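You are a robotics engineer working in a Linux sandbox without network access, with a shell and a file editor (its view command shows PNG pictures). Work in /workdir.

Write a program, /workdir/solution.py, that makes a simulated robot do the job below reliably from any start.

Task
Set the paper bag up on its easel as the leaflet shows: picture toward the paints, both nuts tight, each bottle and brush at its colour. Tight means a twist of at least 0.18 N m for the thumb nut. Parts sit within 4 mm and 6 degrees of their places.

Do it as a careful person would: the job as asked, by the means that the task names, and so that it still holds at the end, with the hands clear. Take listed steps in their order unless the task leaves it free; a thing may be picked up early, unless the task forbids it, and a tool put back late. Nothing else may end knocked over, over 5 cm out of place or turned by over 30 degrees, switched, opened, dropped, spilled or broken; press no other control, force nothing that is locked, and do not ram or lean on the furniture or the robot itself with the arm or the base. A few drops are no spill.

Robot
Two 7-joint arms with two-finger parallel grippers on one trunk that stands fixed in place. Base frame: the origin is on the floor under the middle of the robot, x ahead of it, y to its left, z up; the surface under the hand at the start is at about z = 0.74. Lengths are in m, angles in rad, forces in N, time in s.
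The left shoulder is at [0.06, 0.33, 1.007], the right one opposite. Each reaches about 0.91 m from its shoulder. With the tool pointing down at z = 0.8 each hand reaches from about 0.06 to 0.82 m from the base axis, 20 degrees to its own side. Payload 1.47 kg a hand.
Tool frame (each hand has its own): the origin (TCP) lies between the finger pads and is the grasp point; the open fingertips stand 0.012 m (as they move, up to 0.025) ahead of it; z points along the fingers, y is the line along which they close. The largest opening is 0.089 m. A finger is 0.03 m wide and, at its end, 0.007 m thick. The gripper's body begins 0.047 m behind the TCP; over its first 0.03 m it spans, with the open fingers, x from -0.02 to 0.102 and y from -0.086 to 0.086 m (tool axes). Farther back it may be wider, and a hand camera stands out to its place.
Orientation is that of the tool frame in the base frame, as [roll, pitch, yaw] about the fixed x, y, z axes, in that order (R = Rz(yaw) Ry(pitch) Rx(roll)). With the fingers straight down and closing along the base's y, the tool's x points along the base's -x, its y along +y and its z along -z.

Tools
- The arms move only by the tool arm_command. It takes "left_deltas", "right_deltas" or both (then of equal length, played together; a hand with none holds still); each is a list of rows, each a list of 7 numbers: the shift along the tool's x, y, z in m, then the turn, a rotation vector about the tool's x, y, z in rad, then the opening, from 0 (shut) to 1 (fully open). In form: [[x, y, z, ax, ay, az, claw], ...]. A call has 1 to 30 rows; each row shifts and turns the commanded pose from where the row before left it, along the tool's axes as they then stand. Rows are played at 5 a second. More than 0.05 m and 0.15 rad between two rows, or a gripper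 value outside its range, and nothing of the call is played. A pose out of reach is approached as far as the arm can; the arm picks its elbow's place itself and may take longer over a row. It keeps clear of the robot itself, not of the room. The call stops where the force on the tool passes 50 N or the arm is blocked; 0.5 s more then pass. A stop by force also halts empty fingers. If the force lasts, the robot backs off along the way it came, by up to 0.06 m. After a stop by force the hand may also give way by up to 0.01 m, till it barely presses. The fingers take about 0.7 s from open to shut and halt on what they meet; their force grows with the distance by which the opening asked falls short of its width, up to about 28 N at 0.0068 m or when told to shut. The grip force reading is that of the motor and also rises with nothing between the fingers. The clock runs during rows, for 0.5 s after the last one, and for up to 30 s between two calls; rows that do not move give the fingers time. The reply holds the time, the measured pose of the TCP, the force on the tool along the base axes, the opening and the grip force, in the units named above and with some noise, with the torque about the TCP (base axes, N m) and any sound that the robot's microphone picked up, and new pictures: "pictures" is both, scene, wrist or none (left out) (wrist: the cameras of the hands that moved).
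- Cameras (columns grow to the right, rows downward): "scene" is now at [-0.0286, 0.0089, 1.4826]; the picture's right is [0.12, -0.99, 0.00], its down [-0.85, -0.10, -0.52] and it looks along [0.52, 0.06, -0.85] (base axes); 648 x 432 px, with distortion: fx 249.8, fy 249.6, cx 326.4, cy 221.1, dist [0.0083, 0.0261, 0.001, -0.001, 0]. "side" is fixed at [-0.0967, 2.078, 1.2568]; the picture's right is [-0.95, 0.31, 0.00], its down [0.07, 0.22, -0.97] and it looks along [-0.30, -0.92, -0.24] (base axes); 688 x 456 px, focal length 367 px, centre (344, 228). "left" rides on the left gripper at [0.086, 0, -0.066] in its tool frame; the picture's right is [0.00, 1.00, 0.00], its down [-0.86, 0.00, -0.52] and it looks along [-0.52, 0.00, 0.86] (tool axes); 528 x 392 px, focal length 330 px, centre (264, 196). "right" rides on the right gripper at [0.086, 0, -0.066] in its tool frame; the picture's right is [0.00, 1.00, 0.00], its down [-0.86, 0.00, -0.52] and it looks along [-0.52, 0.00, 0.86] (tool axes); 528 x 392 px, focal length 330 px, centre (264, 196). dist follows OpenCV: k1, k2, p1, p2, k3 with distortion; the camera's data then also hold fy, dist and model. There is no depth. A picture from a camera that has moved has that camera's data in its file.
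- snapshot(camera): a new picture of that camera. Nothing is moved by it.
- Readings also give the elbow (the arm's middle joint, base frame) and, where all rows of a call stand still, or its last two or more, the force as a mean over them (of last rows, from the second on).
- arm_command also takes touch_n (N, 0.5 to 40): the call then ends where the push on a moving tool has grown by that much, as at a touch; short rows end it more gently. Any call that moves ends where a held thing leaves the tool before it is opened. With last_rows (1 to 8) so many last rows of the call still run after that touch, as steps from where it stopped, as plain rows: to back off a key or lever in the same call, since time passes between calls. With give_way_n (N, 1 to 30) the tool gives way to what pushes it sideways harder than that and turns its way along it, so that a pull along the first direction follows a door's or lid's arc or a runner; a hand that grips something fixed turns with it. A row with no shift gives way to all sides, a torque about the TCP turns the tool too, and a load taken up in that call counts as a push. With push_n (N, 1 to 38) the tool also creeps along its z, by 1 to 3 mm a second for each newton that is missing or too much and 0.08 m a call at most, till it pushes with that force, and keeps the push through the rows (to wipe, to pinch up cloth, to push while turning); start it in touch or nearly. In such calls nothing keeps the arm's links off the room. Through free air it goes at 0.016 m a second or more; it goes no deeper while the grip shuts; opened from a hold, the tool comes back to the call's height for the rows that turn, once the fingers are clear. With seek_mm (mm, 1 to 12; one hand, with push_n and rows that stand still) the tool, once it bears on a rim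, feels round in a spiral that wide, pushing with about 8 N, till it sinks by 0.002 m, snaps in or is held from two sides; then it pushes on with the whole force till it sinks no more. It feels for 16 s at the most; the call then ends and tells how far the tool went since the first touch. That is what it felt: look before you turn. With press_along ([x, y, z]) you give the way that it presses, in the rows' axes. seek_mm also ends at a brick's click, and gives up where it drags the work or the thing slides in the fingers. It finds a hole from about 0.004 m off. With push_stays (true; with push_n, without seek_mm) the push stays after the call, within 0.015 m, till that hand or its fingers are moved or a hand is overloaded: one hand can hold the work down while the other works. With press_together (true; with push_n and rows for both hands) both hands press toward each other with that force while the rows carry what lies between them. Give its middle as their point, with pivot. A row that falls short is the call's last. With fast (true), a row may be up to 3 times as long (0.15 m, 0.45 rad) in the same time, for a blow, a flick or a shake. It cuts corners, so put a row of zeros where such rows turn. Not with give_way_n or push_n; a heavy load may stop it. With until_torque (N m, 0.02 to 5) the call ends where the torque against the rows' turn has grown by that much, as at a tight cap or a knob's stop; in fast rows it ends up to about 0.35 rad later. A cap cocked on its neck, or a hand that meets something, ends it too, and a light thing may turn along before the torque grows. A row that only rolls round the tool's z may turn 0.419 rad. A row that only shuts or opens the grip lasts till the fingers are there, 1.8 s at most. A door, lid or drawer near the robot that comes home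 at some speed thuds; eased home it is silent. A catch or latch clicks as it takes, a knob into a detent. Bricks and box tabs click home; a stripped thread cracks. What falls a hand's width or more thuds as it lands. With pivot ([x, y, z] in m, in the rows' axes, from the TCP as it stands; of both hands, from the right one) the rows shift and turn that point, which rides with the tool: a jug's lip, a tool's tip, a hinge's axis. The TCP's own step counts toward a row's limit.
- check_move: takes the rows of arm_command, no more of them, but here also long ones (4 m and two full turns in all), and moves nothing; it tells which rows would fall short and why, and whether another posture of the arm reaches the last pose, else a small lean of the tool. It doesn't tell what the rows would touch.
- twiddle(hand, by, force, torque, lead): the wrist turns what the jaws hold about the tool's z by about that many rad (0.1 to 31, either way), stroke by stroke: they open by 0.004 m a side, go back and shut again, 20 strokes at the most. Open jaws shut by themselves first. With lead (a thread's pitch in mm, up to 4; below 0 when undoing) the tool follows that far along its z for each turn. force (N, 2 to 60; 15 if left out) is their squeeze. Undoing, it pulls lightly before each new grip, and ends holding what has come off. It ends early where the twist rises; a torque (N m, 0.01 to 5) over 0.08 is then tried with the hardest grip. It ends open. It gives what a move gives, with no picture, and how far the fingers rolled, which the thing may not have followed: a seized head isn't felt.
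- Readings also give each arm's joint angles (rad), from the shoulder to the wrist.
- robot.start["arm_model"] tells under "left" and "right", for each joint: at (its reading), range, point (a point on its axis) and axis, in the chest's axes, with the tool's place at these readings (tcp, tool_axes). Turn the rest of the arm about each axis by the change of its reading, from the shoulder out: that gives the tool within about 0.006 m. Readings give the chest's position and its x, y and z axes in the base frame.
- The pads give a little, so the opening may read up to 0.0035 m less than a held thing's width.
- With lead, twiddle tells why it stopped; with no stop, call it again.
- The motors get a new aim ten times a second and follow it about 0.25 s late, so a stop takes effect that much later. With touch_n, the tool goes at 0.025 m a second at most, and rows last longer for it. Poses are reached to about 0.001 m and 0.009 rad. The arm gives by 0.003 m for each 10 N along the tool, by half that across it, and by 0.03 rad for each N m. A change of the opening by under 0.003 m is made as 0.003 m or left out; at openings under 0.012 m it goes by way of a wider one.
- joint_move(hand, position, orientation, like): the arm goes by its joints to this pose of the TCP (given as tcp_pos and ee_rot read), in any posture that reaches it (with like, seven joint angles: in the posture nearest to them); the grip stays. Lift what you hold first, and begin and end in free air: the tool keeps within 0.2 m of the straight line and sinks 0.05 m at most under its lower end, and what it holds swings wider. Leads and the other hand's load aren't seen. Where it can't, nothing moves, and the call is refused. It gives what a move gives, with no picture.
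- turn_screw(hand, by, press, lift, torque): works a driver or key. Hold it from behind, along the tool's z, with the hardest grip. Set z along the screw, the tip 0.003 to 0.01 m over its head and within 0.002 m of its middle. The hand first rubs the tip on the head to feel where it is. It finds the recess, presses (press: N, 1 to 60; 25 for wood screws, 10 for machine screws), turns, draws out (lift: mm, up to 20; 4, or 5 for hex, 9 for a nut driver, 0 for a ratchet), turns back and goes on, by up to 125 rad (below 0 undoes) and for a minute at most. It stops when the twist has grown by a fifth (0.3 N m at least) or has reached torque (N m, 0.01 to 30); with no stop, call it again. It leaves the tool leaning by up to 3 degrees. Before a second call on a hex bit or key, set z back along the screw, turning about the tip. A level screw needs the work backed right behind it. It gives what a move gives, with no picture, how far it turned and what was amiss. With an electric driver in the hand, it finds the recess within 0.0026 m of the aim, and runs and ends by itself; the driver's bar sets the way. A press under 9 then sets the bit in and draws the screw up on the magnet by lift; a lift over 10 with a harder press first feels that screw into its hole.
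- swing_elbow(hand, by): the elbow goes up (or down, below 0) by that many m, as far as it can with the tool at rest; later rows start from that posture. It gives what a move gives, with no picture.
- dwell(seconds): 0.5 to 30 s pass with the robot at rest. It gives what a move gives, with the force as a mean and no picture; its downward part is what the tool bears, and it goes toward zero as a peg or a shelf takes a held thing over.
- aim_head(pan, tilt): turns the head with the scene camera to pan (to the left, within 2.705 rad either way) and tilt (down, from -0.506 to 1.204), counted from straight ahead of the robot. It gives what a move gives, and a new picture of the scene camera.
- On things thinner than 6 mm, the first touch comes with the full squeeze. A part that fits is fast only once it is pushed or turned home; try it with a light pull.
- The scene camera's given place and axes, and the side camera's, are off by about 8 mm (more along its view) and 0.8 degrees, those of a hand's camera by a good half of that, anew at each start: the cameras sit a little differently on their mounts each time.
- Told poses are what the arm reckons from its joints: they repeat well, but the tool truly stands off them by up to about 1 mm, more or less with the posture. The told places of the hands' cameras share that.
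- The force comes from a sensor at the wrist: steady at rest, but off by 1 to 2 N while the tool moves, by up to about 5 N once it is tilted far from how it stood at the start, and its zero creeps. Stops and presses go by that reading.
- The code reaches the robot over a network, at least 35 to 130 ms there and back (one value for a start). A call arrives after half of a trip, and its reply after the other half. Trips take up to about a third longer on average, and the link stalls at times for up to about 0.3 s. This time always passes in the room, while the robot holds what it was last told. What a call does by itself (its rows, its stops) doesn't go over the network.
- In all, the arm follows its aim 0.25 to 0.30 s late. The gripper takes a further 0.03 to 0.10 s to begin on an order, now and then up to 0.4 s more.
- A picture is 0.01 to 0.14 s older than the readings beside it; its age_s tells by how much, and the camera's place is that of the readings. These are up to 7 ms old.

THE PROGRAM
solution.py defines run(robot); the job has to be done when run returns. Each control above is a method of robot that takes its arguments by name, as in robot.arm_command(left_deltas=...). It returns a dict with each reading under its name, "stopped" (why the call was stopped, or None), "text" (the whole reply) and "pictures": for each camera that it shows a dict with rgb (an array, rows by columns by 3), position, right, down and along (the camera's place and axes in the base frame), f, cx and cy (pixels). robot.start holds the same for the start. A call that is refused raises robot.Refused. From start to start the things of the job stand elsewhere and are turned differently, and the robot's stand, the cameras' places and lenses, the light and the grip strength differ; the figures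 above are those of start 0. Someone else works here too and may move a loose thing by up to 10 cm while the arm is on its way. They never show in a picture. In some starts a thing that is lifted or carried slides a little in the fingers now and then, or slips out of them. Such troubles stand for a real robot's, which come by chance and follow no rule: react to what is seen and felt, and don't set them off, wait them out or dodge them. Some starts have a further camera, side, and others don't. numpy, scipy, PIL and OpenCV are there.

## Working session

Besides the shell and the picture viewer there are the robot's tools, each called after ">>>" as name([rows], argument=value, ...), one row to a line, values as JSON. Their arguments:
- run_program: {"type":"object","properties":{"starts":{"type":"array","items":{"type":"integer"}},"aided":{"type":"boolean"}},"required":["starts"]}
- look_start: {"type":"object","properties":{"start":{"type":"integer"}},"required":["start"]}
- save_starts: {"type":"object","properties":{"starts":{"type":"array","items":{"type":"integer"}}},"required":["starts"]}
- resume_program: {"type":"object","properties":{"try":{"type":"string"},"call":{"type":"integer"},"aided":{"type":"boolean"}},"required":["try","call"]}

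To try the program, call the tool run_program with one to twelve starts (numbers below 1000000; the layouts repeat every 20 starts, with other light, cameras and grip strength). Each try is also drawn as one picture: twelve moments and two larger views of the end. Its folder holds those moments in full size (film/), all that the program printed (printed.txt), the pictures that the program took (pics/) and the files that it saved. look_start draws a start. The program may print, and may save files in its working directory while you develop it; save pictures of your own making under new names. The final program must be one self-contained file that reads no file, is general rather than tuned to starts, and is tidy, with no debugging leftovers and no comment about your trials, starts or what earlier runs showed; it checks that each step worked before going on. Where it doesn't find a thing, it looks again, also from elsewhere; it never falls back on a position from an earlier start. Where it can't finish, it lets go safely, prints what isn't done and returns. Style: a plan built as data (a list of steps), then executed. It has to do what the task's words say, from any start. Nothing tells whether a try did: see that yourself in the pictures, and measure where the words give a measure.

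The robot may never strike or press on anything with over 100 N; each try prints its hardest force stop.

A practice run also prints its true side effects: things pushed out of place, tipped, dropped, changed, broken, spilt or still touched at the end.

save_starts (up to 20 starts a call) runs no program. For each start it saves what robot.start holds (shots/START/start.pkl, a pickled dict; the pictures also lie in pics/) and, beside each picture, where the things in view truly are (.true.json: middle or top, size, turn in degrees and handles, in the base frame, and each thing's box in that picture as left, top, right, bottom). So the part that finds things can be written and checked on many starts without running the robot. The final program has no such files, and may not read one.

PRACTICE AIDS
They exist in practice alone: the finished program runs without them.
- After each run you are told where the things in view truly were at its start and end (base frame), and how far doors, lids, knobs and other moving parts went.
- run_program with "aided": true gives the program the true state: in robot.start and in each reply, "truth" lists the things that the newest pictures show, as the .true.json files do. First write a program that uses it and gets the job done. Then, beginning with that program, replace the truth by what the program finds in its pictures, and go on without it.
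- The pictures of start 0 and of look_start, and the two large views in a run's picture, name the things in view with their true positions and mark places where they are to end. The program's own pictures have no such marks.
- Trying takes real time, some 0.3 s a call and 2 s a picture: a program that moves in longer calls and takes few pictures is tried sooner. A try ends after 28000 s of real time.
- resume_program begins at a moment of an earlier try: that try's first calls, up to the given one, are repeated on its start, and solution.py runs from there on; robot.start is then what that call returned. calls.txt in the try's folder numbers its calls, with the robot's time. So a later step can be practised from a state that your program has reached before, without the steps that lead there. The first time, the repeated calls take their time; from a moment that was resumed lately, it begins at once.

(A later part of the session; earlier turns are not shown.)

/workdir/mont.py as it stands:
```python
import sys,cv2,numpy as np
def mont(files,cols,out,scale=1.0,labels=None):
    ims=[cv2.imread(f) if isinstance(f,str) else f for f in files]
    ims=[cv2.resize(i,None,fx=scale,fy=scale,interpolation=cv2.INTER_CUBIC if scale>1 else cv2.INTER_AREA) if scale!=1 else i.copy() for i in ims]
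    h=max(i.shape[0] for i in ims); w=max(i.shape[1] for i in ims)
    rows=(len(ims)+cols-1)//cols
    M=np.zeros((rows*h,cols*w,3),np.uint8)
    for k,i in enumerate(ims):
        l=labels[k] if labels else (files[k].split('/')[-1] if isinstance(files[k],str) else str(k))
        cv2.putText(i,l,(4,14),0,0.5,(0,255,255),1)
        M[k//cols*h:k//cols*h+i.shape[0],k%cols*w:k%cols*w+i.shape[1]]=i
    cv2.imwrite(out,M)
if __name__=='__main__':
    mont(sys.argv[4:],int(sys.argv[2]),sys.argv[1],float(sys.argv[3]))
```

View /workdir/v/a.png

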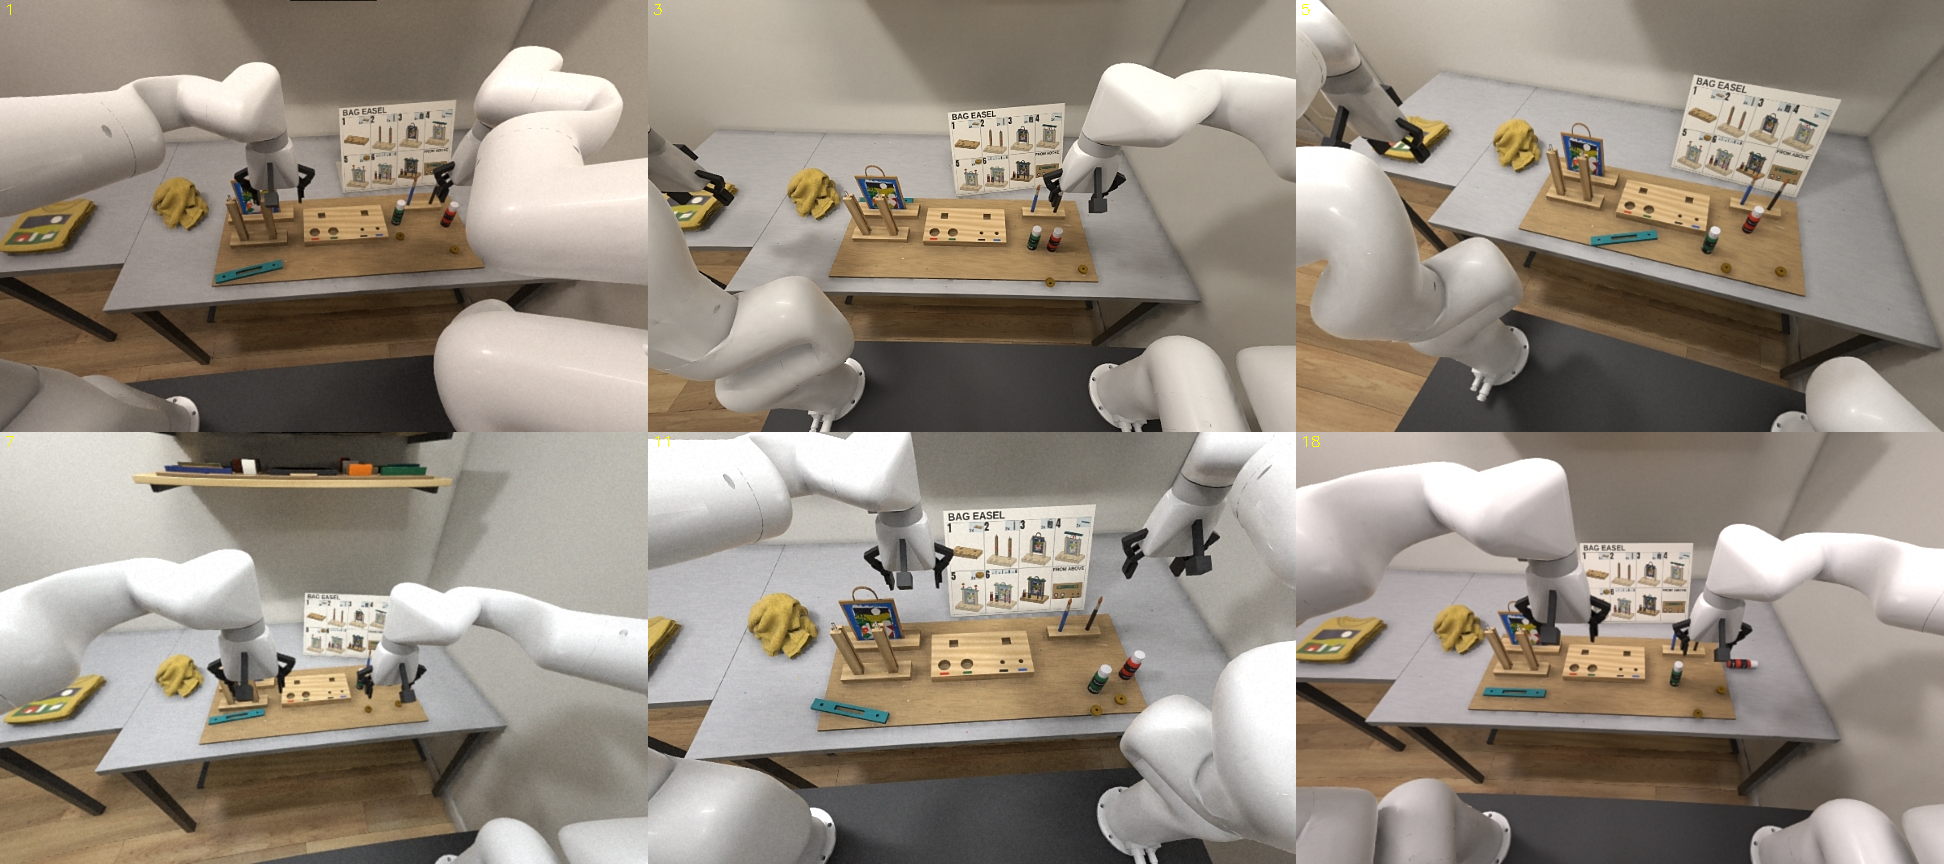

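```bash
cd /workdir; mkdir -p dev; cat > dev/lib0.py <<'E'
import numpy as np, cv2, pickle
from scipy.spatial.transform import Rotation as Rot
A=np.array
DOWN=A([[-1.,0,0],[0,1,0],[0,0,-1]])
CAMP=A([0.086,0,-0.066]); _a=np.arctan2(0.5175,0.8557)
CAMR=A([[0,1,0],[-np.cos(_a),0,-np.sin(_a)],[-np.sin(_a),0,np.cos(_a)]]).T
def rz(a): return Rot.from_euler('z',a,degrees=True).as_matrix()
def ry(a): return Rot.from_euler('y',a,degrees=True).as_matrix()
def rx(a): return Rot.from_euler('x',a,degrees=True).as_matrix()
def tool(yaw=0,pitch=0): return rz(yaw)@ry(-pitch)@DOWN
class Arm:
    def __init__(s,robot,side):
        s.robot=robot; s.side=side; s.read(robot.start); s.claw=min(1,s.opening/0.089)
    def read(s,r):
        s.r=r; s.p=A(r[s.side+'_tcp_pos'],float); s.R=Rot.from_euler('xyz',r[s.side+'_ee_rot']).as_matrix()
        s.opening=r[s.side+'_opening']; s.f=A(r[s.side+'_wrist_force']); s.t=A(r[s.side+'_ft_torque']); s.q=A(r[s.side+'_joint angles']); s.ff=r[s.side+'_finger_force']
    def rows(s,way,step=0.04,turn=0.13):
        p,R=s.p,s.R; rows=[]
        for (p1,R1) in way:
            p1=A(p1,float); R1=R if R1 is None else R1
            rv=Rot.from_matrix(R.T@R1).as_rotvec()
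            n=max(1,int(np.ceil(max(np.linalg.norm(p1-p)/step,np.linalg.norm(rv)/turn))))
            d=(p1-p)/n; dR=Rot.from_rotvec(rv/n).as_matrix()
            for i in range(n):
                rows.append([*map(float,R.T@d),*map(float,rv/n),s.claw]); R=R@dR
            p=p1
        return rows
    def play(s,rows,**k):
        pics=k.pop('pictures',None)
        for i in range(0,len(rows),30):
            if pics and i+30>=len(rows): k['pictures']=pics
            r=s.robot.arm_command(**{s.side+'_deltas':rows[i:i+30]},**k); s.read(r)
            if r['stopped']: print('STOPPED',r['stopped']); break
        return r
    def go(s,p,R=None,claw=None,step=0.04,turn=0.13,**k):
        if claw is not None: s.claw=claw
        R=s.R if R is None else R
        r=s.play(s.rows([(p,R)],step,turn),**k)
        print(s.side,'go',np.round(p,4),'err mm',np.round((s.p-p)*1e3,1),'deg',np.round(np.degrees(Rot.from_matrix(s.R@R.T).as_rotvec()),2),'f',s.f,'t',s.t,'open',s.opening,'q',np.round(s.q,2))
        return r
    def grip(s,w,n=1):
        s.claw=float(np.clip(w/0.089,0,1)); r=s.play([[0,0,0,0,0,0,s.claw]]*n); print(s.side,'grip',w,'->',s.opening,s.ff,'f',s.f,'t',s.t); return r
    def look(s,target,dist,yaw=0,pitch=0,name=None):
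        R=tool(yaw,pitch); c=A(target)-dist*(R@CAMR[:,2]); p=c-R@CAMP
        s.go(p,R); return s.snap(name)
    def snap(s,name=None):
        r=s.robot.snapshot(camera=s.side)
        if name: pickle.dump(r,open(name+'.pkl','wb'))
        return r
E
cat > dev/e1.py <<'E'
def run(robot):
    L=Arm(robot,'left'); R=Arm(robot,'right')
    print(robot.start.get('truth'))
    print([m for m in dir(robot) if not m.startswith('_')])
    L.go([0.35,0.45,1.1],tool())
    R.go([0.40,-0.2,1.1],tool())
    lf=A([0.741-0.02,-0.181,0.873])
    r=R.look(lf,0.33,0,25,'l0'); print(r['text']); print(r.keys())
    for dy in (0.10,0,-0.10):
        for dz in (0.055,-0.05):
            R.look(lf+[dz*0.55,dy,dz+0.0],0.19,0,30,f'l_{dy}_{dz}')
    R.go([0.45,-0.2,1.1],tool())
E
cat dev/lib0.py dev/e1.py > solution.py
```

```text
(no output)
```

>>> run_program(starts=[11], aided=true)

```text
start 11: the program ran to its end; ended at 21 s after 17 calls; force stops 0; side effects: none; picture: runs/002_start11/film.png
truly, at the start (base frame, m): grooved upright middle [0.443, 0.271, 0.859], turned -90.0 degrees; grooved upright middle [0.443, 0.181, 0.859], turned -90.0 degrees; half painted gift bag middle [0.55, 0.226, 0.86], turned -90.0 degrees; slotted bar middle [0.337, 0.283, 0.754], turned 75.0 degrees; barn red craft bottle middle [0.399, -0.436, 0.799], turned -160.0 degrees; pine craft bottle middle [0.363, -0.342, 0.799], turned 161.0 degrees; black mop brush middle [0.548, -0.369, 0.828], turned -90.0 degrees; blue mop brush middle [0.548, -0.289, 0.828], turned -90.0 degrees; thumb nut middle [0.298, -0.328, 0.756], turned -157.0 degrees; thumb nut middle [0.325, -0.398, 0.756], turned 90.0 degrees; easel base middle [0.478, -0.054, 0.764], turned -90.0 degrees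; easel work board middle [0.458, -0.054, 0.755], turned -90.0 degrees; bag easel leaflet middle [0.741, -0.181, 0.873], turned -89.0 degrees
truly, at the end (base frame, m): grooved upright middle [0.443, 0.271, 0.859], turned -90.0 degrees; grooved upright middle [0.443, 0.181, 0.859], turned -90.0 degrees; half painted gift bag middle [0.55, 0.226, 0.86], turned -90.0 degrees; slotted bar middle [0.337, 0.283, 0.754], turned 75.0 degrees; barn red craft bottle middle [0.399, -0.436, 0.799], turned -160.0 degrees; pine craft bottle middle [0.363, -0.342, 0.799], turned 161.0 degrees; black mop brush middle [0.548, -0.369, 0.828], turned -90.0 degrees; blue mop brush middle [0.548, -0.289, 0.828], turned -90.0 degrees; thumb nut middle [0.298, -0.328, 0.756], turned -157.0 degrees; thumb nut middle [0.325, -0.398, 0.756], turned 90.0 degrees; easel base middle [0.478, -0.054, 0.764], turned -90.0 degrees; easel work board middle [0.458, -0.054, 0.755], turned -90.0 degrees; bag easel leaflet middle [0.741, -0.181, 0.873], turned -89.0 degrees; painted t-shirt middle [0.627, 0.523, 0.772], its own corners (two of the hem, then the upper outer ends) [[0.623, 0.602, 0.741], [0.631, 0.53, 0.741], [0.529, 0.474, 0.741], [0.704, 0.578, 0.741]], the middle of its top edge [0.605, 0.439, 0.745], 20% lying open
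7.0, 'tilt': 0, 'foot_top_z': [0.749, 0.763]}, {'name': 'thumb nut', 'centre': [0.325, -0.398, 0.756], 'size': [0.028, 0.028, 0.014], 'yaw': 90.0, 'tilt': 0, 'foot_top_z': [0.749, 0.763]}, {'name': 'easel base', 'centre': [0.478, -0.054, 0.764], 'size': [0.27, 0.14, 0.03], 'yaw': -90.0, 'tilt': 0, 'foot_top_z': [0.749, 0.779]}, {'name': 'easel work board', 'centre': [0.458, -0.054, 0.755], 'size': [0.82, 0.33, 0.031], 'yaw': -90.0, 'tilt': 0, 'foot_top_z': [0.74, 0.771]}, {'name': 'bag easel leaflet', 'centre': [0.741, -0.181, 0.873], 'size': [0.42, 0.193, 0.265], 'yaw': -89.0, 'tilt': 0, 'foot_top_z': [0.74, 1.005]}]
['Refused', 'start']
left go [0.35 0.45 1.1 ] err mm [-0.3  0.4 -0.1] deg [-0.09 -0.17 -0.09] f [ 0.3 -0.3  0.2] t [ 0.04  0.04 -0.01] open 0.0889 q [ 0.61 -0.76 -0.63  2.14 -0.42  1.65 -3.06]
right go [ 0.4 -0.2  1.1] err mm [ 0.4 -0.2 -0.9] deg [-0.09 -0.11  0.02] f [-0.1 -0.1  0.1] t [ 0.   -0.04  0.  ] open 0.0889 q [-1.   -0.8   0.87  2.    0.58  1.7   2.92]
right go [ 0.5527 -0.181   1.0333] err mm [-0.1 -0.4  0.5] deg [-0.08  0.31  0.05] f [-0.5  0.5  0.8] t [-0.08 -0.05 -0.04] open 0.0889 q [-1.24 -0.88  1.22  2.1   0.95  1.06  2.81]
taken
dict_keys(['stopped', 'text', 'taken', 'truth', 'pictures'])
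right go [ 0.6923 -0.081   1.0055] err mm [0.1 0.8 0.1] deg [ 0.23 -0.2   0.04] f [-0.9  0.3  0.7] t [-0.04 -0.07 -0.02] open 0.0889 q [-1.74 -0.98  1.67  1.57  1.05  0.96  3.  ]
right go [ 0.6345 -0.081   0.9005] err mm [-0.1 -1.2  0.1] deg [-0.08 -0.19  0.05] f [-0.8  0.1  0.9] t [-0.02 -0.04  0.  ] open 0.0889 q [-1.54 -1.02  1.75  1.91  1.22  0.73  2.9 ]
right go [ 0.6923 -0.181   1.0055] err mm [0.  1.1 0.1] deg [-0.08  0.32 -0.14] f [-0.6  0.   0.7] t [ 0.   -0.04  0.  ] open 0.0889 q [-1.78 -0.89  1.64  1.72  1.07  0.93  2.79]
right go [ 0.6345 -0.181   0.9005] err mm [ 1.   0.2 -0.2] deg [-0.08 -0.08 -0.01] f [-0.6  0.1  0.8] t [-0.03 -0.02 -0.01] open 0.0889 q [-1.61 -0.91  1.74  2.05  1.28  0.68  2.63]
right go [ 0.6923 -0.281   1.0055] err mm [-1.  -0.3 -0.9] deg [-0.08 -0.08 -0.01] f [-0.9  0.1  0.7] t [-0.02 -0.07 -0.01] open 0.0889 q [-1.88 -0.81  1.63  1.81  1.11  0.9   2.57]
right go [ 0.6345 -0.281   0.9005] err mm [ 0.6 -0.3  0.7] deg [-0.08 -0.02 -0.01] f [-0.3  0.2  0.9] t [-0.03  0.02 -0.01] open 0.0889 q [-1.75 -0.81  1.73  2.12  1.33  0.66  2.37]
right go [ 0.45 -0.2   1.1 ] err mm [ 0.4 -1.9  0.8] deg [0.32 0.   0.03] f [-0.1  0.3  0. ] t [-0.05 -0.02  0.  ] open 0.0889 q [-1.25 -0.76  1.04  1.85  0.64  1.71  2.88]
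```

```bash
cd /workdir; ls runs/002_start11 runs/002_start11/pics; cat runs/002_start11/calls.txt | cut -c1-200 | head -8; python3 -c "
from mont import mont
import glob,cv2
fs=sorted(glob.glob('runs/002_start11/pics/*right.png'))
print(fs)
ims=[cv2.rotate(cv2.imread(f),cv2.ROTATE_180) for f in fs[-6:]]
mont([ims[i] for i in (0,2,4,1,3,5)],3,'v/a.png',1.25)
cv2.imwrite('v/b.png',cv2.resize(cv2.rotate(cv2.imread(fs[-7]),cv2.ROTATE_180),None,fx=2.5,fy=2.5,interpolation=cv2.INTER_CUBIC))
"
```

```text
runs/002_start11:
calls.txt
film
film.png
l0.pkl
l_-0.1_-0.05.pkl
l_-0.1_0.055.pkl
l_0.1_-0.05.pkl
l_0.1_0.055.pkl
l_0_-0.05.pkl
l_0_0.055.pkl
pics
printed.txt
solution.py

runs/002_start11/pics:
000_left.json
000_left.png
000_right.json
000_right.png
000_scene.json
000_scene.png
000_side.json
000_side.png
005_right.json
005_right.png
007_right.json
007_right.png
009_right.json
009_right.png
012_right.json
012_right.png
014_right.json
014_right.png
016_right.json
016_right.png
019_right.json
019_right.png
1 2.6 s arm_command
2 4.5 s arm_command
3 6.1 s arm_command
4 6.2 s snapshot
5 8.0 s arm_command
6 8.1 s snapshot
7 9.4 s arm_command
8 9.5 s snapshot
['runs/002_start11/pics/000_right.png', 'runs/002_start11/pics/005_right.png', 'runs/002_start11/pics/007_right.png', 'runs/002_start11/pics/009_right.png', 'runs/002_start11/pics/012_right.png', 'runs/002_start11/pics/014_right.png', 'runs/002_start11/pics/016_right.png', 'runs/002_start11/pics/019_right.png']
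```

View /workdir/v/a.png

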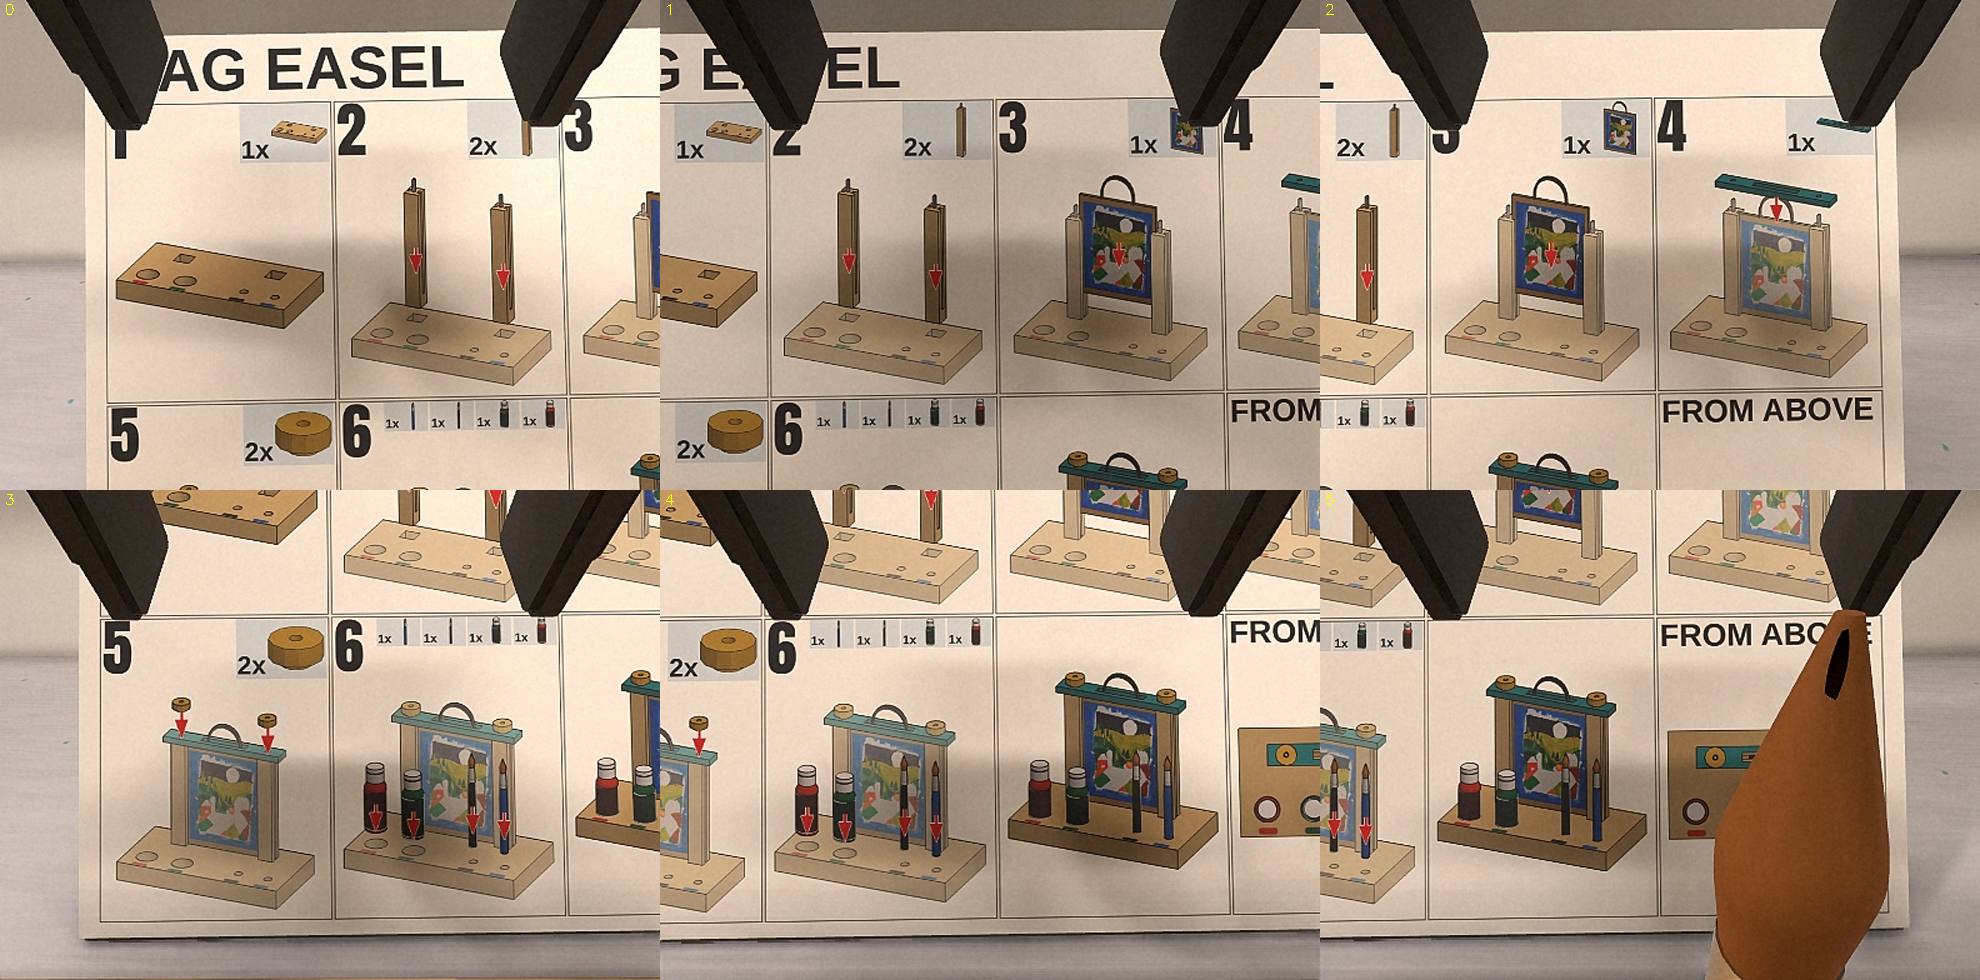

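```bash
cd /workdir; cat > dev/e2.py <<'E'
def run(robot):
    L=Arm(robot,'left'); R=Arm(robot,'right')
    B=A([0.528,-0.004,0])
    R.go([0.35,-0.45,1.1],tool())
    L.go([0.45,0.25,1.15],tool())
    L.look(B+[-0.035,0.235,0.945],0.17,0,-15,'up1top')
    L.look(B+[-0.035,0.325,0.945],0.17,0,-15,'up2top')
    L.look(B+[-0.035,0.28,0.86],0.30,0,10,'upfront')
    L.look(B+[0.072,0.28,0.93],0.22,0,-10,'bagtop')
    L.look(B+[-0.125,0.28,0.755],0.33,0,-25,'bar')
    L.go([0.45,0.2,1.15],tool())
    L.look(B+[0,0.0,0.779],0.26,0,-25,'base')
    L.look(B+[0,0.08,0.779],0.17,0,0,'baseL')
    L.look(B+[0,-0.08,0.779],0.17,0,0,'baseR')
    L.go([0.5,0.05,1.1],tool())
    L.look(B+[-0.035,0.235,0.87],0.27,70,20,'upside')
    L.look(B+[0.072,0.28,0.87],0.33,75,20,'bagside')
    L.go([0.5,0.05,1.15],tool())
    L.go([0.35,0.45,1.15],tool())
    R.look(B+[0.07,-0.275,0.84],0.24,0,10,'brush')
    R.look([0.421,-0.203,0.756],0.15,0,-10,'nut')
    R.go([0.35,-0.3,1.0],tool())
    R.look([0.336,-0.361,0.752],0.15,0,0,'nuttilt')
    R.go([0.35,-0.3,1.0],tool())
    R.look([0.48,-0.23,0.81],0.22,0,10,'bottle')
    R.go([0.35,-0.45,1.1],tool())
    robot.snapshot(camera='scene')
E
cat dev/lib0.py dev/e2.py > solution.py
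```

```text
(no output)
```

>>> run_program(starts=[16], aided=true)

```text
start 16: the program ran to its end; ended at 49 s after 38 calls; force stops 0; side effects: none; picture: runs/003_start16/film.png
truly, at the start (base frame, m): grooved upright middle [0.493, 0.321, 0.859], turned -90.0 degrees; grooved upright middle [0.493, 0.231, 0.859], turned -90.0 degrees; half painted gift bag middle [0.6, 0.276, 0.86], turned -90.0 degrees; slotted bar middle [0.403, 0.276, 0.754], turned -90.0 degrees; barn red craft bottle middle [0.484, -0.267, 0.799], turned 159.0 degrees; pine craft bottle middle [0.475, -0.197, 0.799], turned 61.0 degrees; black mop brush middle [0.598, -0.319, 0.828], turned -90.0 degrees; blue mop brush middle [0.598, -0.239, 0.828], turned -90.0 degrees; thumb nut middle [0.421, -0.203, 0.756], turned -143.0 degrees; thumb nut middle [0.336, -0.361, 0.752], turned -105.0 degrees; easel work board middle [0.508, -0.004, 0.755], turned -90.0 degrees; easel base middle [0.528, -0.004, 0.764], turned -90.0 degrees; bag easel leaflet middle [0.787, -0.151, 0.873], turned -90.0 degrees
truly, at the end (base frame, m): grooved upright middle [0.493, 0.321, 0.859], turned -90.0 degrees; grooved upright middle [0.493, 0.231, 0.859], turned -90.0 degrees; half painted gift bag middle [0.6, 0.276, 0.86], turned -90.0 degrees; slotted bar middle [0.403, 0.276, 0.754], turned -90.0 degrees; barn red craft bottle middle [0.42, -0.267, 0.765], turned 80.0 degrees; pine craft bottle middle [0.475, -0.197, 0.799], turned 60.0 degrees; black mop brush middle [0.598, -0.319, 0.828], turned -90.0 degrees; blue mop brush middle [0.598, -0.239, 0.828], turned -90.0 degrees; thumb nut middle [0.421, -0.203, 0.756], turned -143.0 degrees; thumb nut middle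 [0.336, -0.361, 0.752], turned -105.0 degrees
0.02] open 0.0888 q [ 0.17  1.06  0.95  0.74 -0.48  1.9  -2.34]
left go [0.526  0.076  0.8585] err mm [1.1 1.1 0.8] deg [-0.21 -0.    0.02] f [-0.1  0.   0. ] t [ 0.01 -0.02  0.  ] open 0.0888 q [-0.47  0.63  1.11  1.91 -0.66  1.03 -2.2 ]
left go [ 0.526  -0.084   0.8585] err mm [0.2 0.4 0. ] deg [-0.21 -0.    0.02] f [ 0.  -0.1  0.1] t [0.02 0.   0.  ] open 0.0888 q [ 0.07  0.86  0.95  1.45 -0.72  1.2  -2.02]
left go [0.5  0.05 1.1 ] err mm [ 0.4 -1.7  1. ] deg [ 0.26 -0.   -0.03] f [0.  0.  0.2] t [0. 0. 0.] open 0.0888 q [-0.41  0.4   1.27  1.43 -0.38  1.59 -2.31]
left go [0.4564 0.1305 1.0067] err mm [ 0.3 -0.1 -0.4] deg [ 0.08 -0.12  0.3 ] f [-0.1 -0.4  0.4] t [0.03 0.   0.01] open 0.0888 q [-0.81 -0.25  1.34  2.   -0.11  1.26 -1.37]
left go [0.5602 0.1276 1.0443] err mm [-0.8 -0.3 -0.2] deg [ 0.08 -0.11 -0.23] f [-0.2 -0.4  0.1] t [ 0.06 -0.02  0.  ] open 0.0888 q [-1.72 -0.51  1.96  1.51  0.12  1.43 -1.56]
left go [0.5  0.05 1.15] err mm [0.2 0.2 0.8] deg [-0.21 -0.    0.03] f [-0.1 -0.1  0. ] t [ 0.01 -0.02  0.  ] open 0.0888 q [-1.84 -0.32  2.17  1.24  0.27  1.71 -2.75]
left go [0.35 0.45 1.15] err mm [ 2.  -0.8  0.8] deg [ 0.09  0.29 -0.03] f [ 0.  -0.1  0. ] t [0.02 0.   0.  ] open 0.0888 q [-2.1   0.92  2.43  1.92 -0.59  1.94 -2.82]
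right go [ 0.5362 -0.279   0.9706] err mm [ 1.1 -1.1 -0.9] deg [-0.48  0.2  -0.18] f [-0.1 -1.1  0. ] t [ 0.14 -0.04  0.02] open 0.0888 q [ 1.67 -0.62 -1.34  2.13 -0.75  1.12 -2.48]
right go [ 0.4401 -0.203   0.816 ] err mm [-0.9  9.4  7.9] deg [-0.37 -1.12  0.78] f [-3.8  8.7 17.7] t [-0.45 -0.31  0.09] open 0.0808 q [ 2.11 -0.64 -1.72  2.29 -0.69  1.04 -2.31]
right go [ 0.35 -0.3   1.  ] err mm [ 1.9 -8.9 -8.1] deg [ 0.61  0.91 -0.9 ] f [ 0.3 -0.1 -0.2] t [0.   0.04 0.  ] open 0.0888 q [ 1.19 -1.01 -0.8   2.47 -0.63  1.53 -2.4 ]
right go [ 0.3444 -0.361   0.8144] err mm [0.1 0.6 0.9] deg [0.32 0.29 0.32] f [ 0.1 -0.2  0.2] t [0.03 0.02 0.  ] open 0.0888 q [ 1.09 -0.99 -1.3   2.78 -1.1   1.13 -2.46]
right go [ 0.35 -0.3   1.  ] err mm [-0.6  0.6 -0.8] deg [-0.21 -0.11 -0.21] f [ 0.  -0.4  0.2] t [ 0.05 -0.01  0.  ] open 0.0888 q [ 1.19 -1.   -0.76  2.47 -0.62  1.52 -2.39]
right go [ 0.4313 -0.23    0.9256] err mm [0.5 0.  1.4] deg [ 0.2   0.32 -0.06] f [ 0.1 -0.3  0.3] t [0.04 0.   0.  ] open 0.0888 q [ 1.42 -0.7  -1.03  2.5  -0.8   1.03 -2.25]
right go [ 0.35 -0.45  1.1 ] err mm [-1.   0.6 -0.6] deg [-0.09 -0.69  0.38] f [0.5 0.2 0. ] t [-0.03  0.07 -0.01] open 0.0888 q [ 1.04 -1.06 -0.74  2.11 -0.67  1.86 -2.76]
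```

```bash
cd /workdir; cat > pk.py <<'E'
import pickle,cv2,numpy as np,sys
from mont import mont
def load(run,name):
    r=pickle.load(open(f'runs/{run}/{name}.pkl','rb'))
    return list(r['pictures'].values())[0]
def show(run,names,cols=3,scale=1.25,out='v/a.png'):
    mont([cv2.rotate(load(run,n)['rgb'][:,:,::-1].copy(),cv2.ROTATE_180) for n in names],cols,out,scale,names)
E
python3 -c "
from pk import *
show('003_start16',['up1top','up2top','upfront','bagtop','upside','bagside'])
show('003_start16',['bar','base','baseL','baseR','brush','nuttilt'],out='v/b.png')
"
```

```text
(no output)
```

View /workdir/v/a.png

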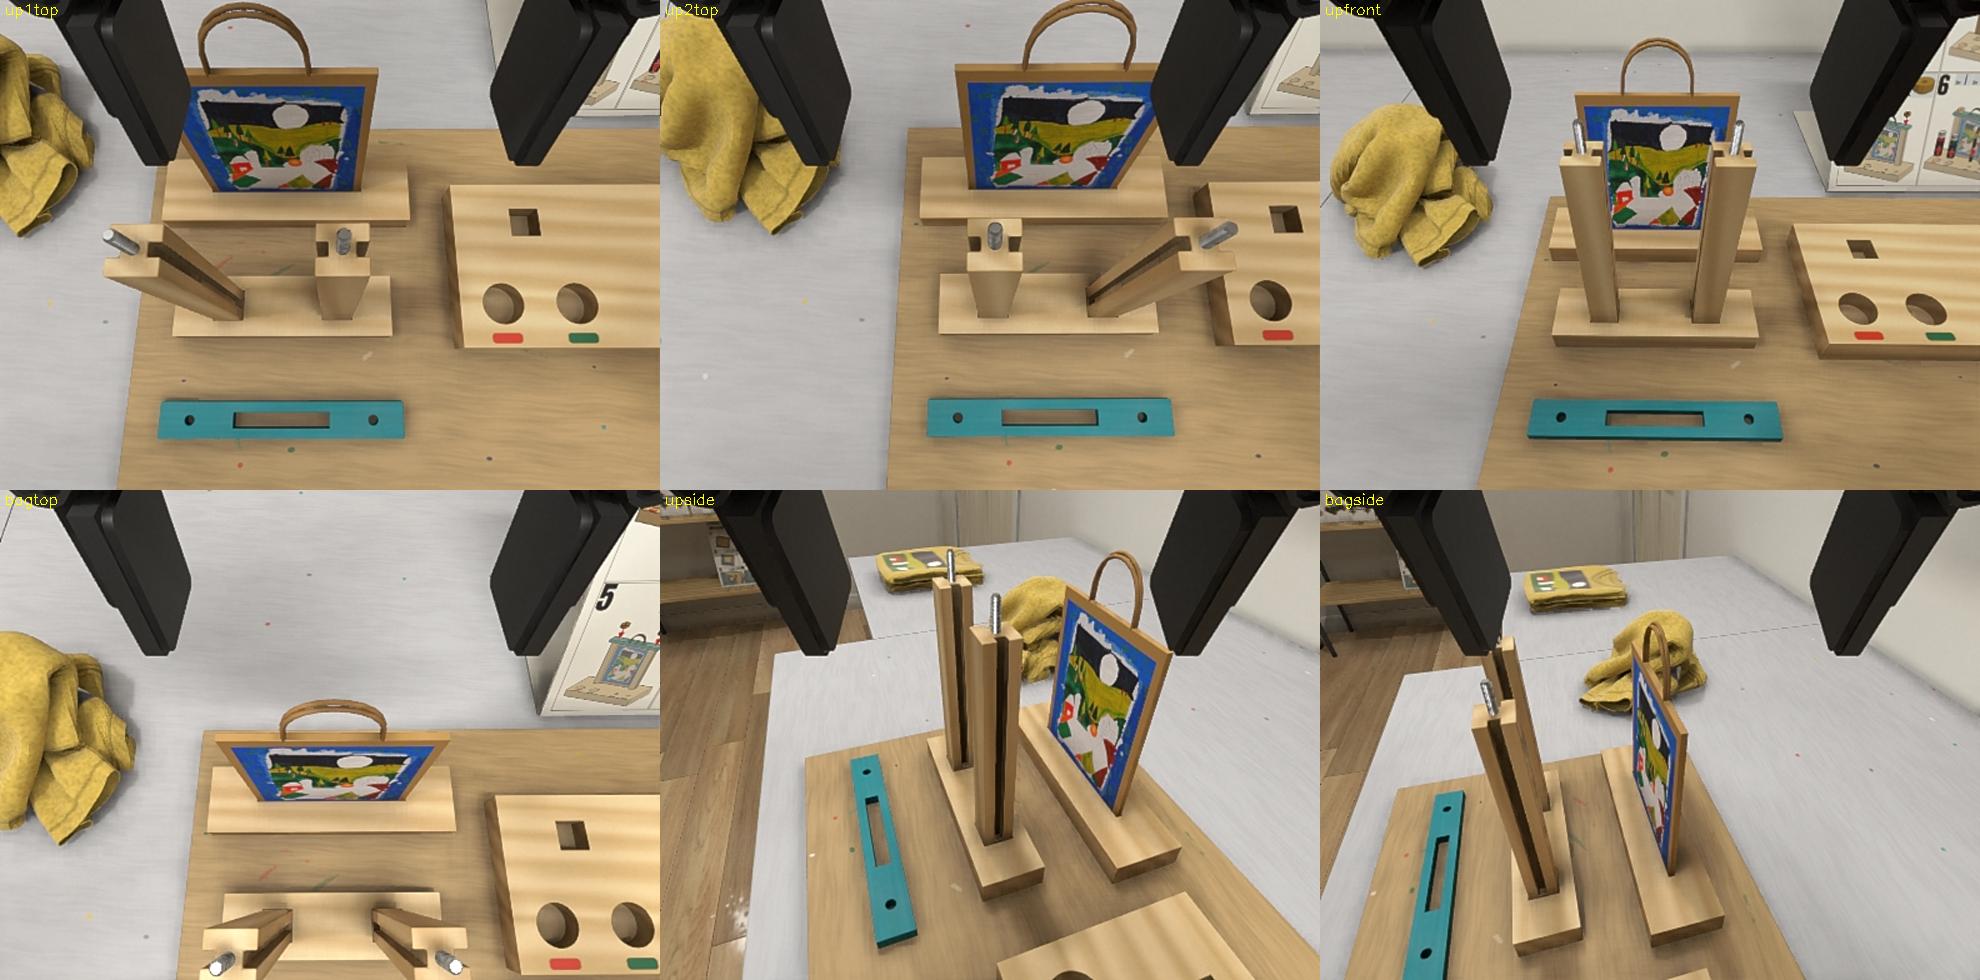

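View /workdir/v/b.png

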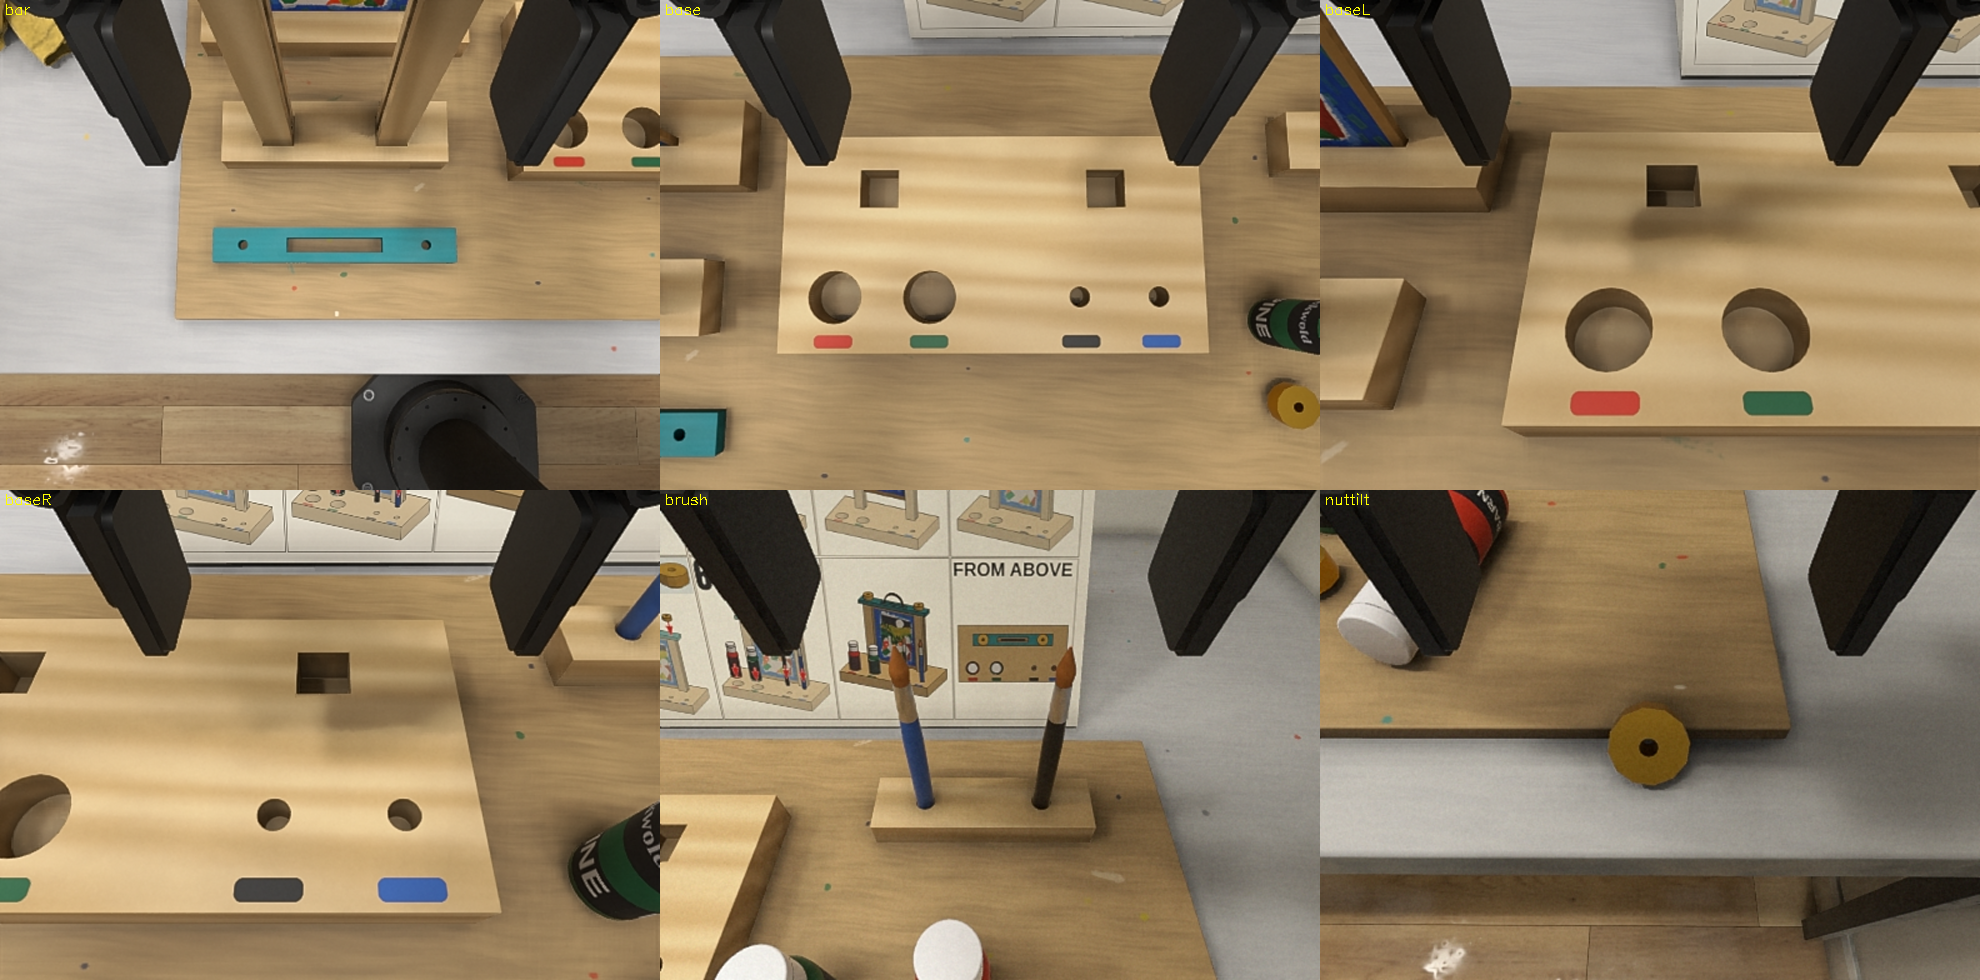

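```bash
cd /workdir; cat >> pk.py <<'E'
A=np.array
def proj(pic,P):
    P=np.asarray(P,float); d=P-pic['position']
    z=d@pic['along']; x=d@pic['right']/z; y=d@pic['down']/z
    if 'dist' in pic:
        k1,k2,p1,p2,k3=pic['dist']; r2=x*x+y*y; s=1+k1*r2+k2*r2**2+k3*r2**3
        x,y=x*s+2*p1*x*y+p2*(r2+2*x*x),y*s+p1*(r2+2*y*y)+2*p2*x*y
    return np.stack([pic['cx']+pic['f']*x,pic['cy']+pic.get('fy',pic['f'])*y],-1)
def ortho(pic,c,sx,sy,z,res):
    xs=c[0]+sx/2-(np.arange(int(sx/res))+.5)*res; ys=c[1]+sy/2-(np.arange(int(sy/res))+.5)*res
    X,Y=np.meshgrid(xs,ys,indexing='ij'); uv=proj(pic,np.stack([X,Y,np.full_like(X,z)],-1)).astype(np.float32)
    return cv2.remap(pic['rgb'][:,:,::-1].copy(),uv[...,0]-.5,uv[...,1]-.5,cv2.INTER_CUBIC)
def start(s): return pickle.load(open(f'shots/{s}/start.pkl','rb'))
def truth(s):
    import glob,json
    th={}
    for f in sorted(glob.glob(f'shots/{s}/pics/*.true.json')):
        for t in json.load(open(f))['things']: th[(t['name'],tuple(t['centre']))]=t
    return list(th.values())
def basepos(s):
    b=[t for t in truth(s) if 'bag' in t['name'] and 'gift' in t['name']][0]['centre']
    return A([b[0]-0.072,b[1]-0.28])
E
python3 -c "
from pk import *
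ims=[]
for s in range(20):
    b=basepos(s)
    ims.append(ortho(start(s)['pictures']['scene'],b+[-0.02,0],0.5,1.0,0.76,0.002))
mont(ims,4,'v/a.png')
"
```

```text
(no output)
```

View /workdir/v/a.png

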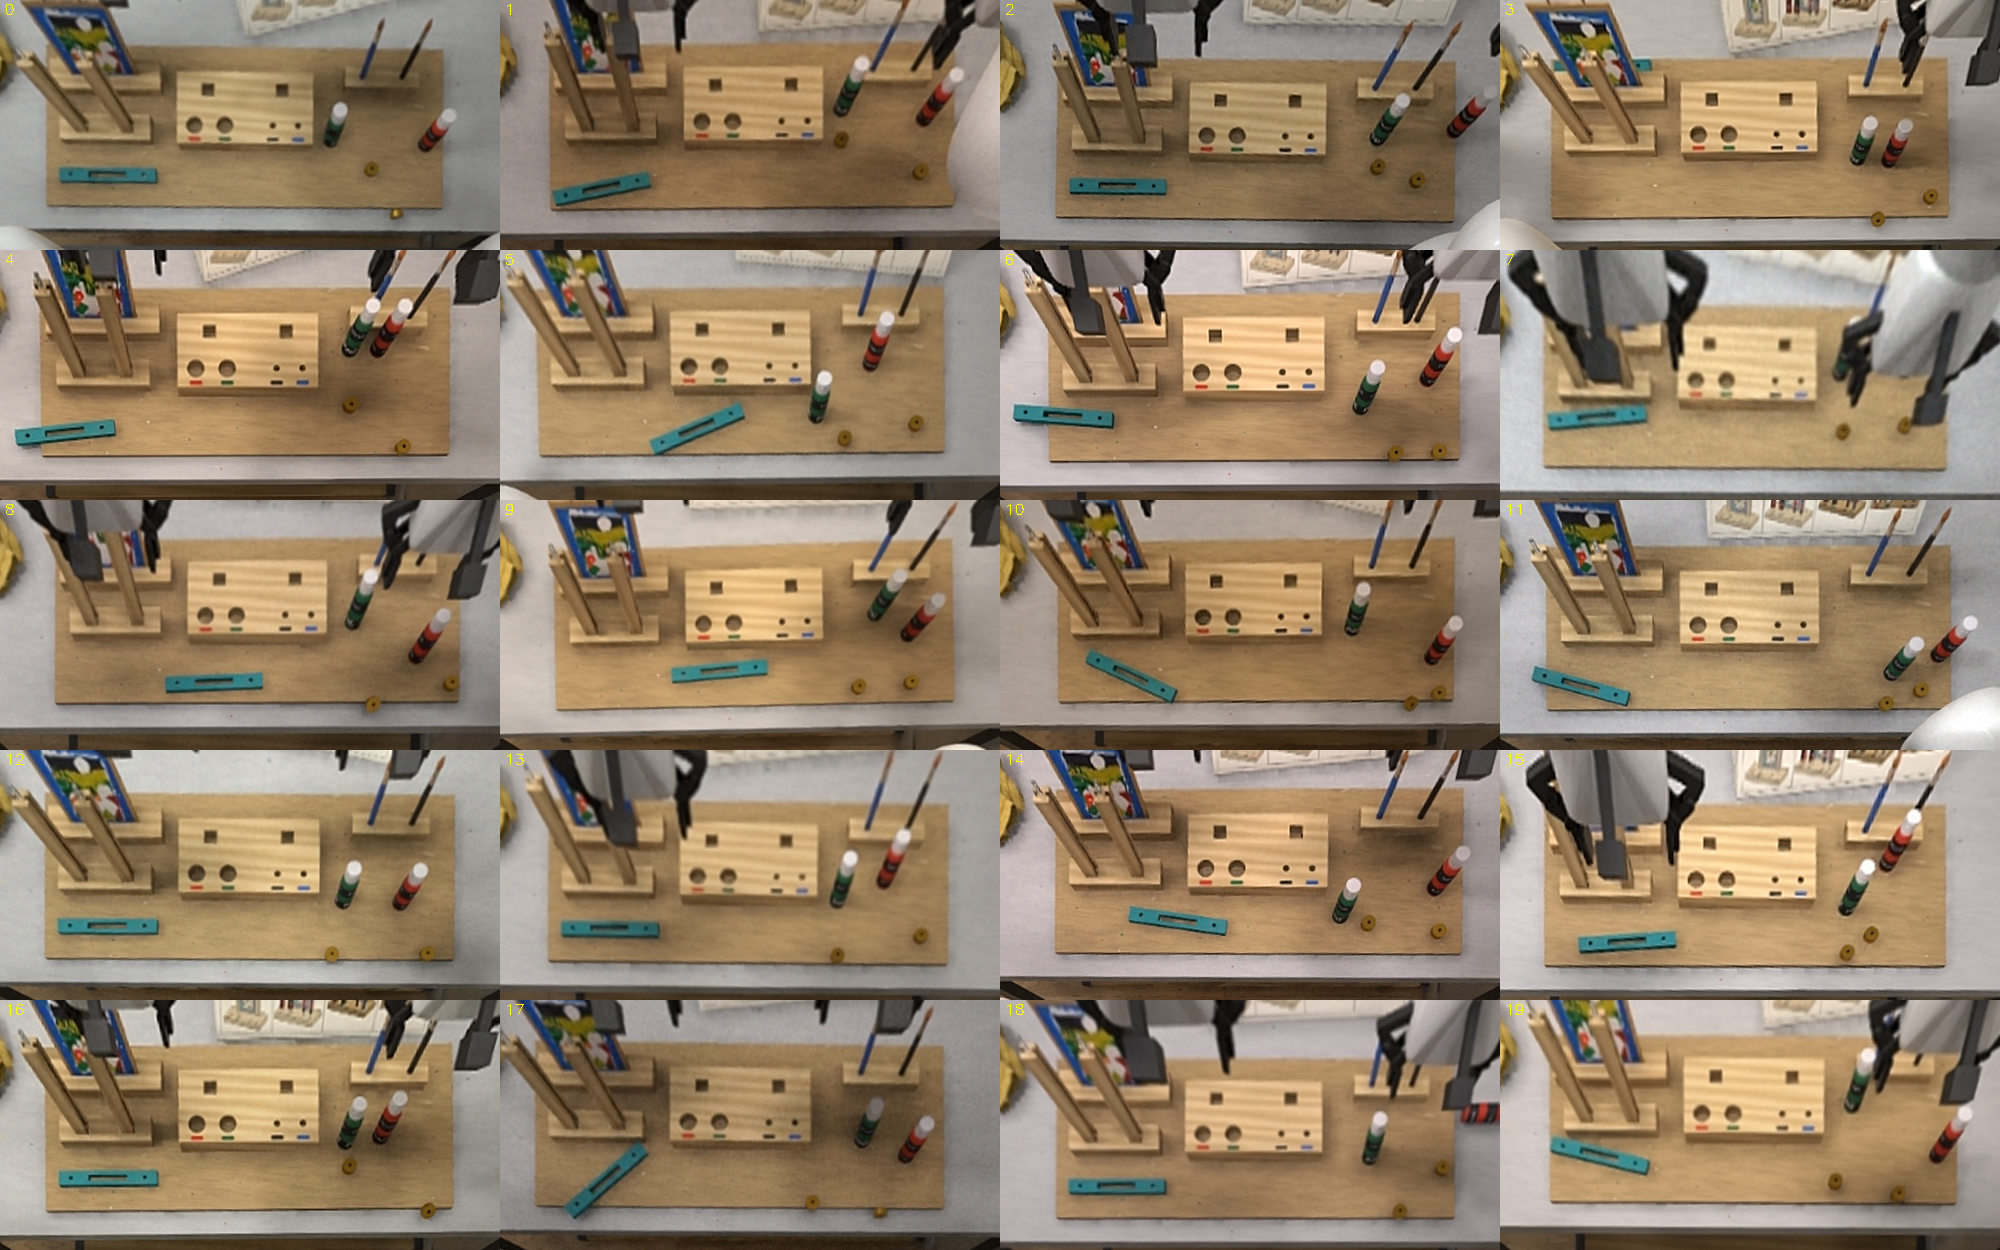

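```bash
cd /workdir; python3 -c "
from pk import *
p=load('003_start16','base')
o=ortho(p,[0.528,-0.004],0.16,0.29,0.779,0.0002)
cv2.imwrite('v/a.png',o)
g=o.astype(float)
print(o.shape)
p=load('003_start16','up2top')
o=ortho(p,[0.403,0.276],0.06,0.22,0.759,0.00015)
o2=ortho(p,[0.493,0.321],0.06,0.06,0.939,0.00015)
o3=ortho(load('003_start16','up1top'),[0.493,0.231],0.06,0.06,0.939,0.00015)
cv2.imwrite('v/b.png',np.vstack([o,np.hstack([o2,o3,np.zeros((400,o.shape[1]-800,3),np.uint8)])]))
"
```

```text
(800, 1449, 3)
```

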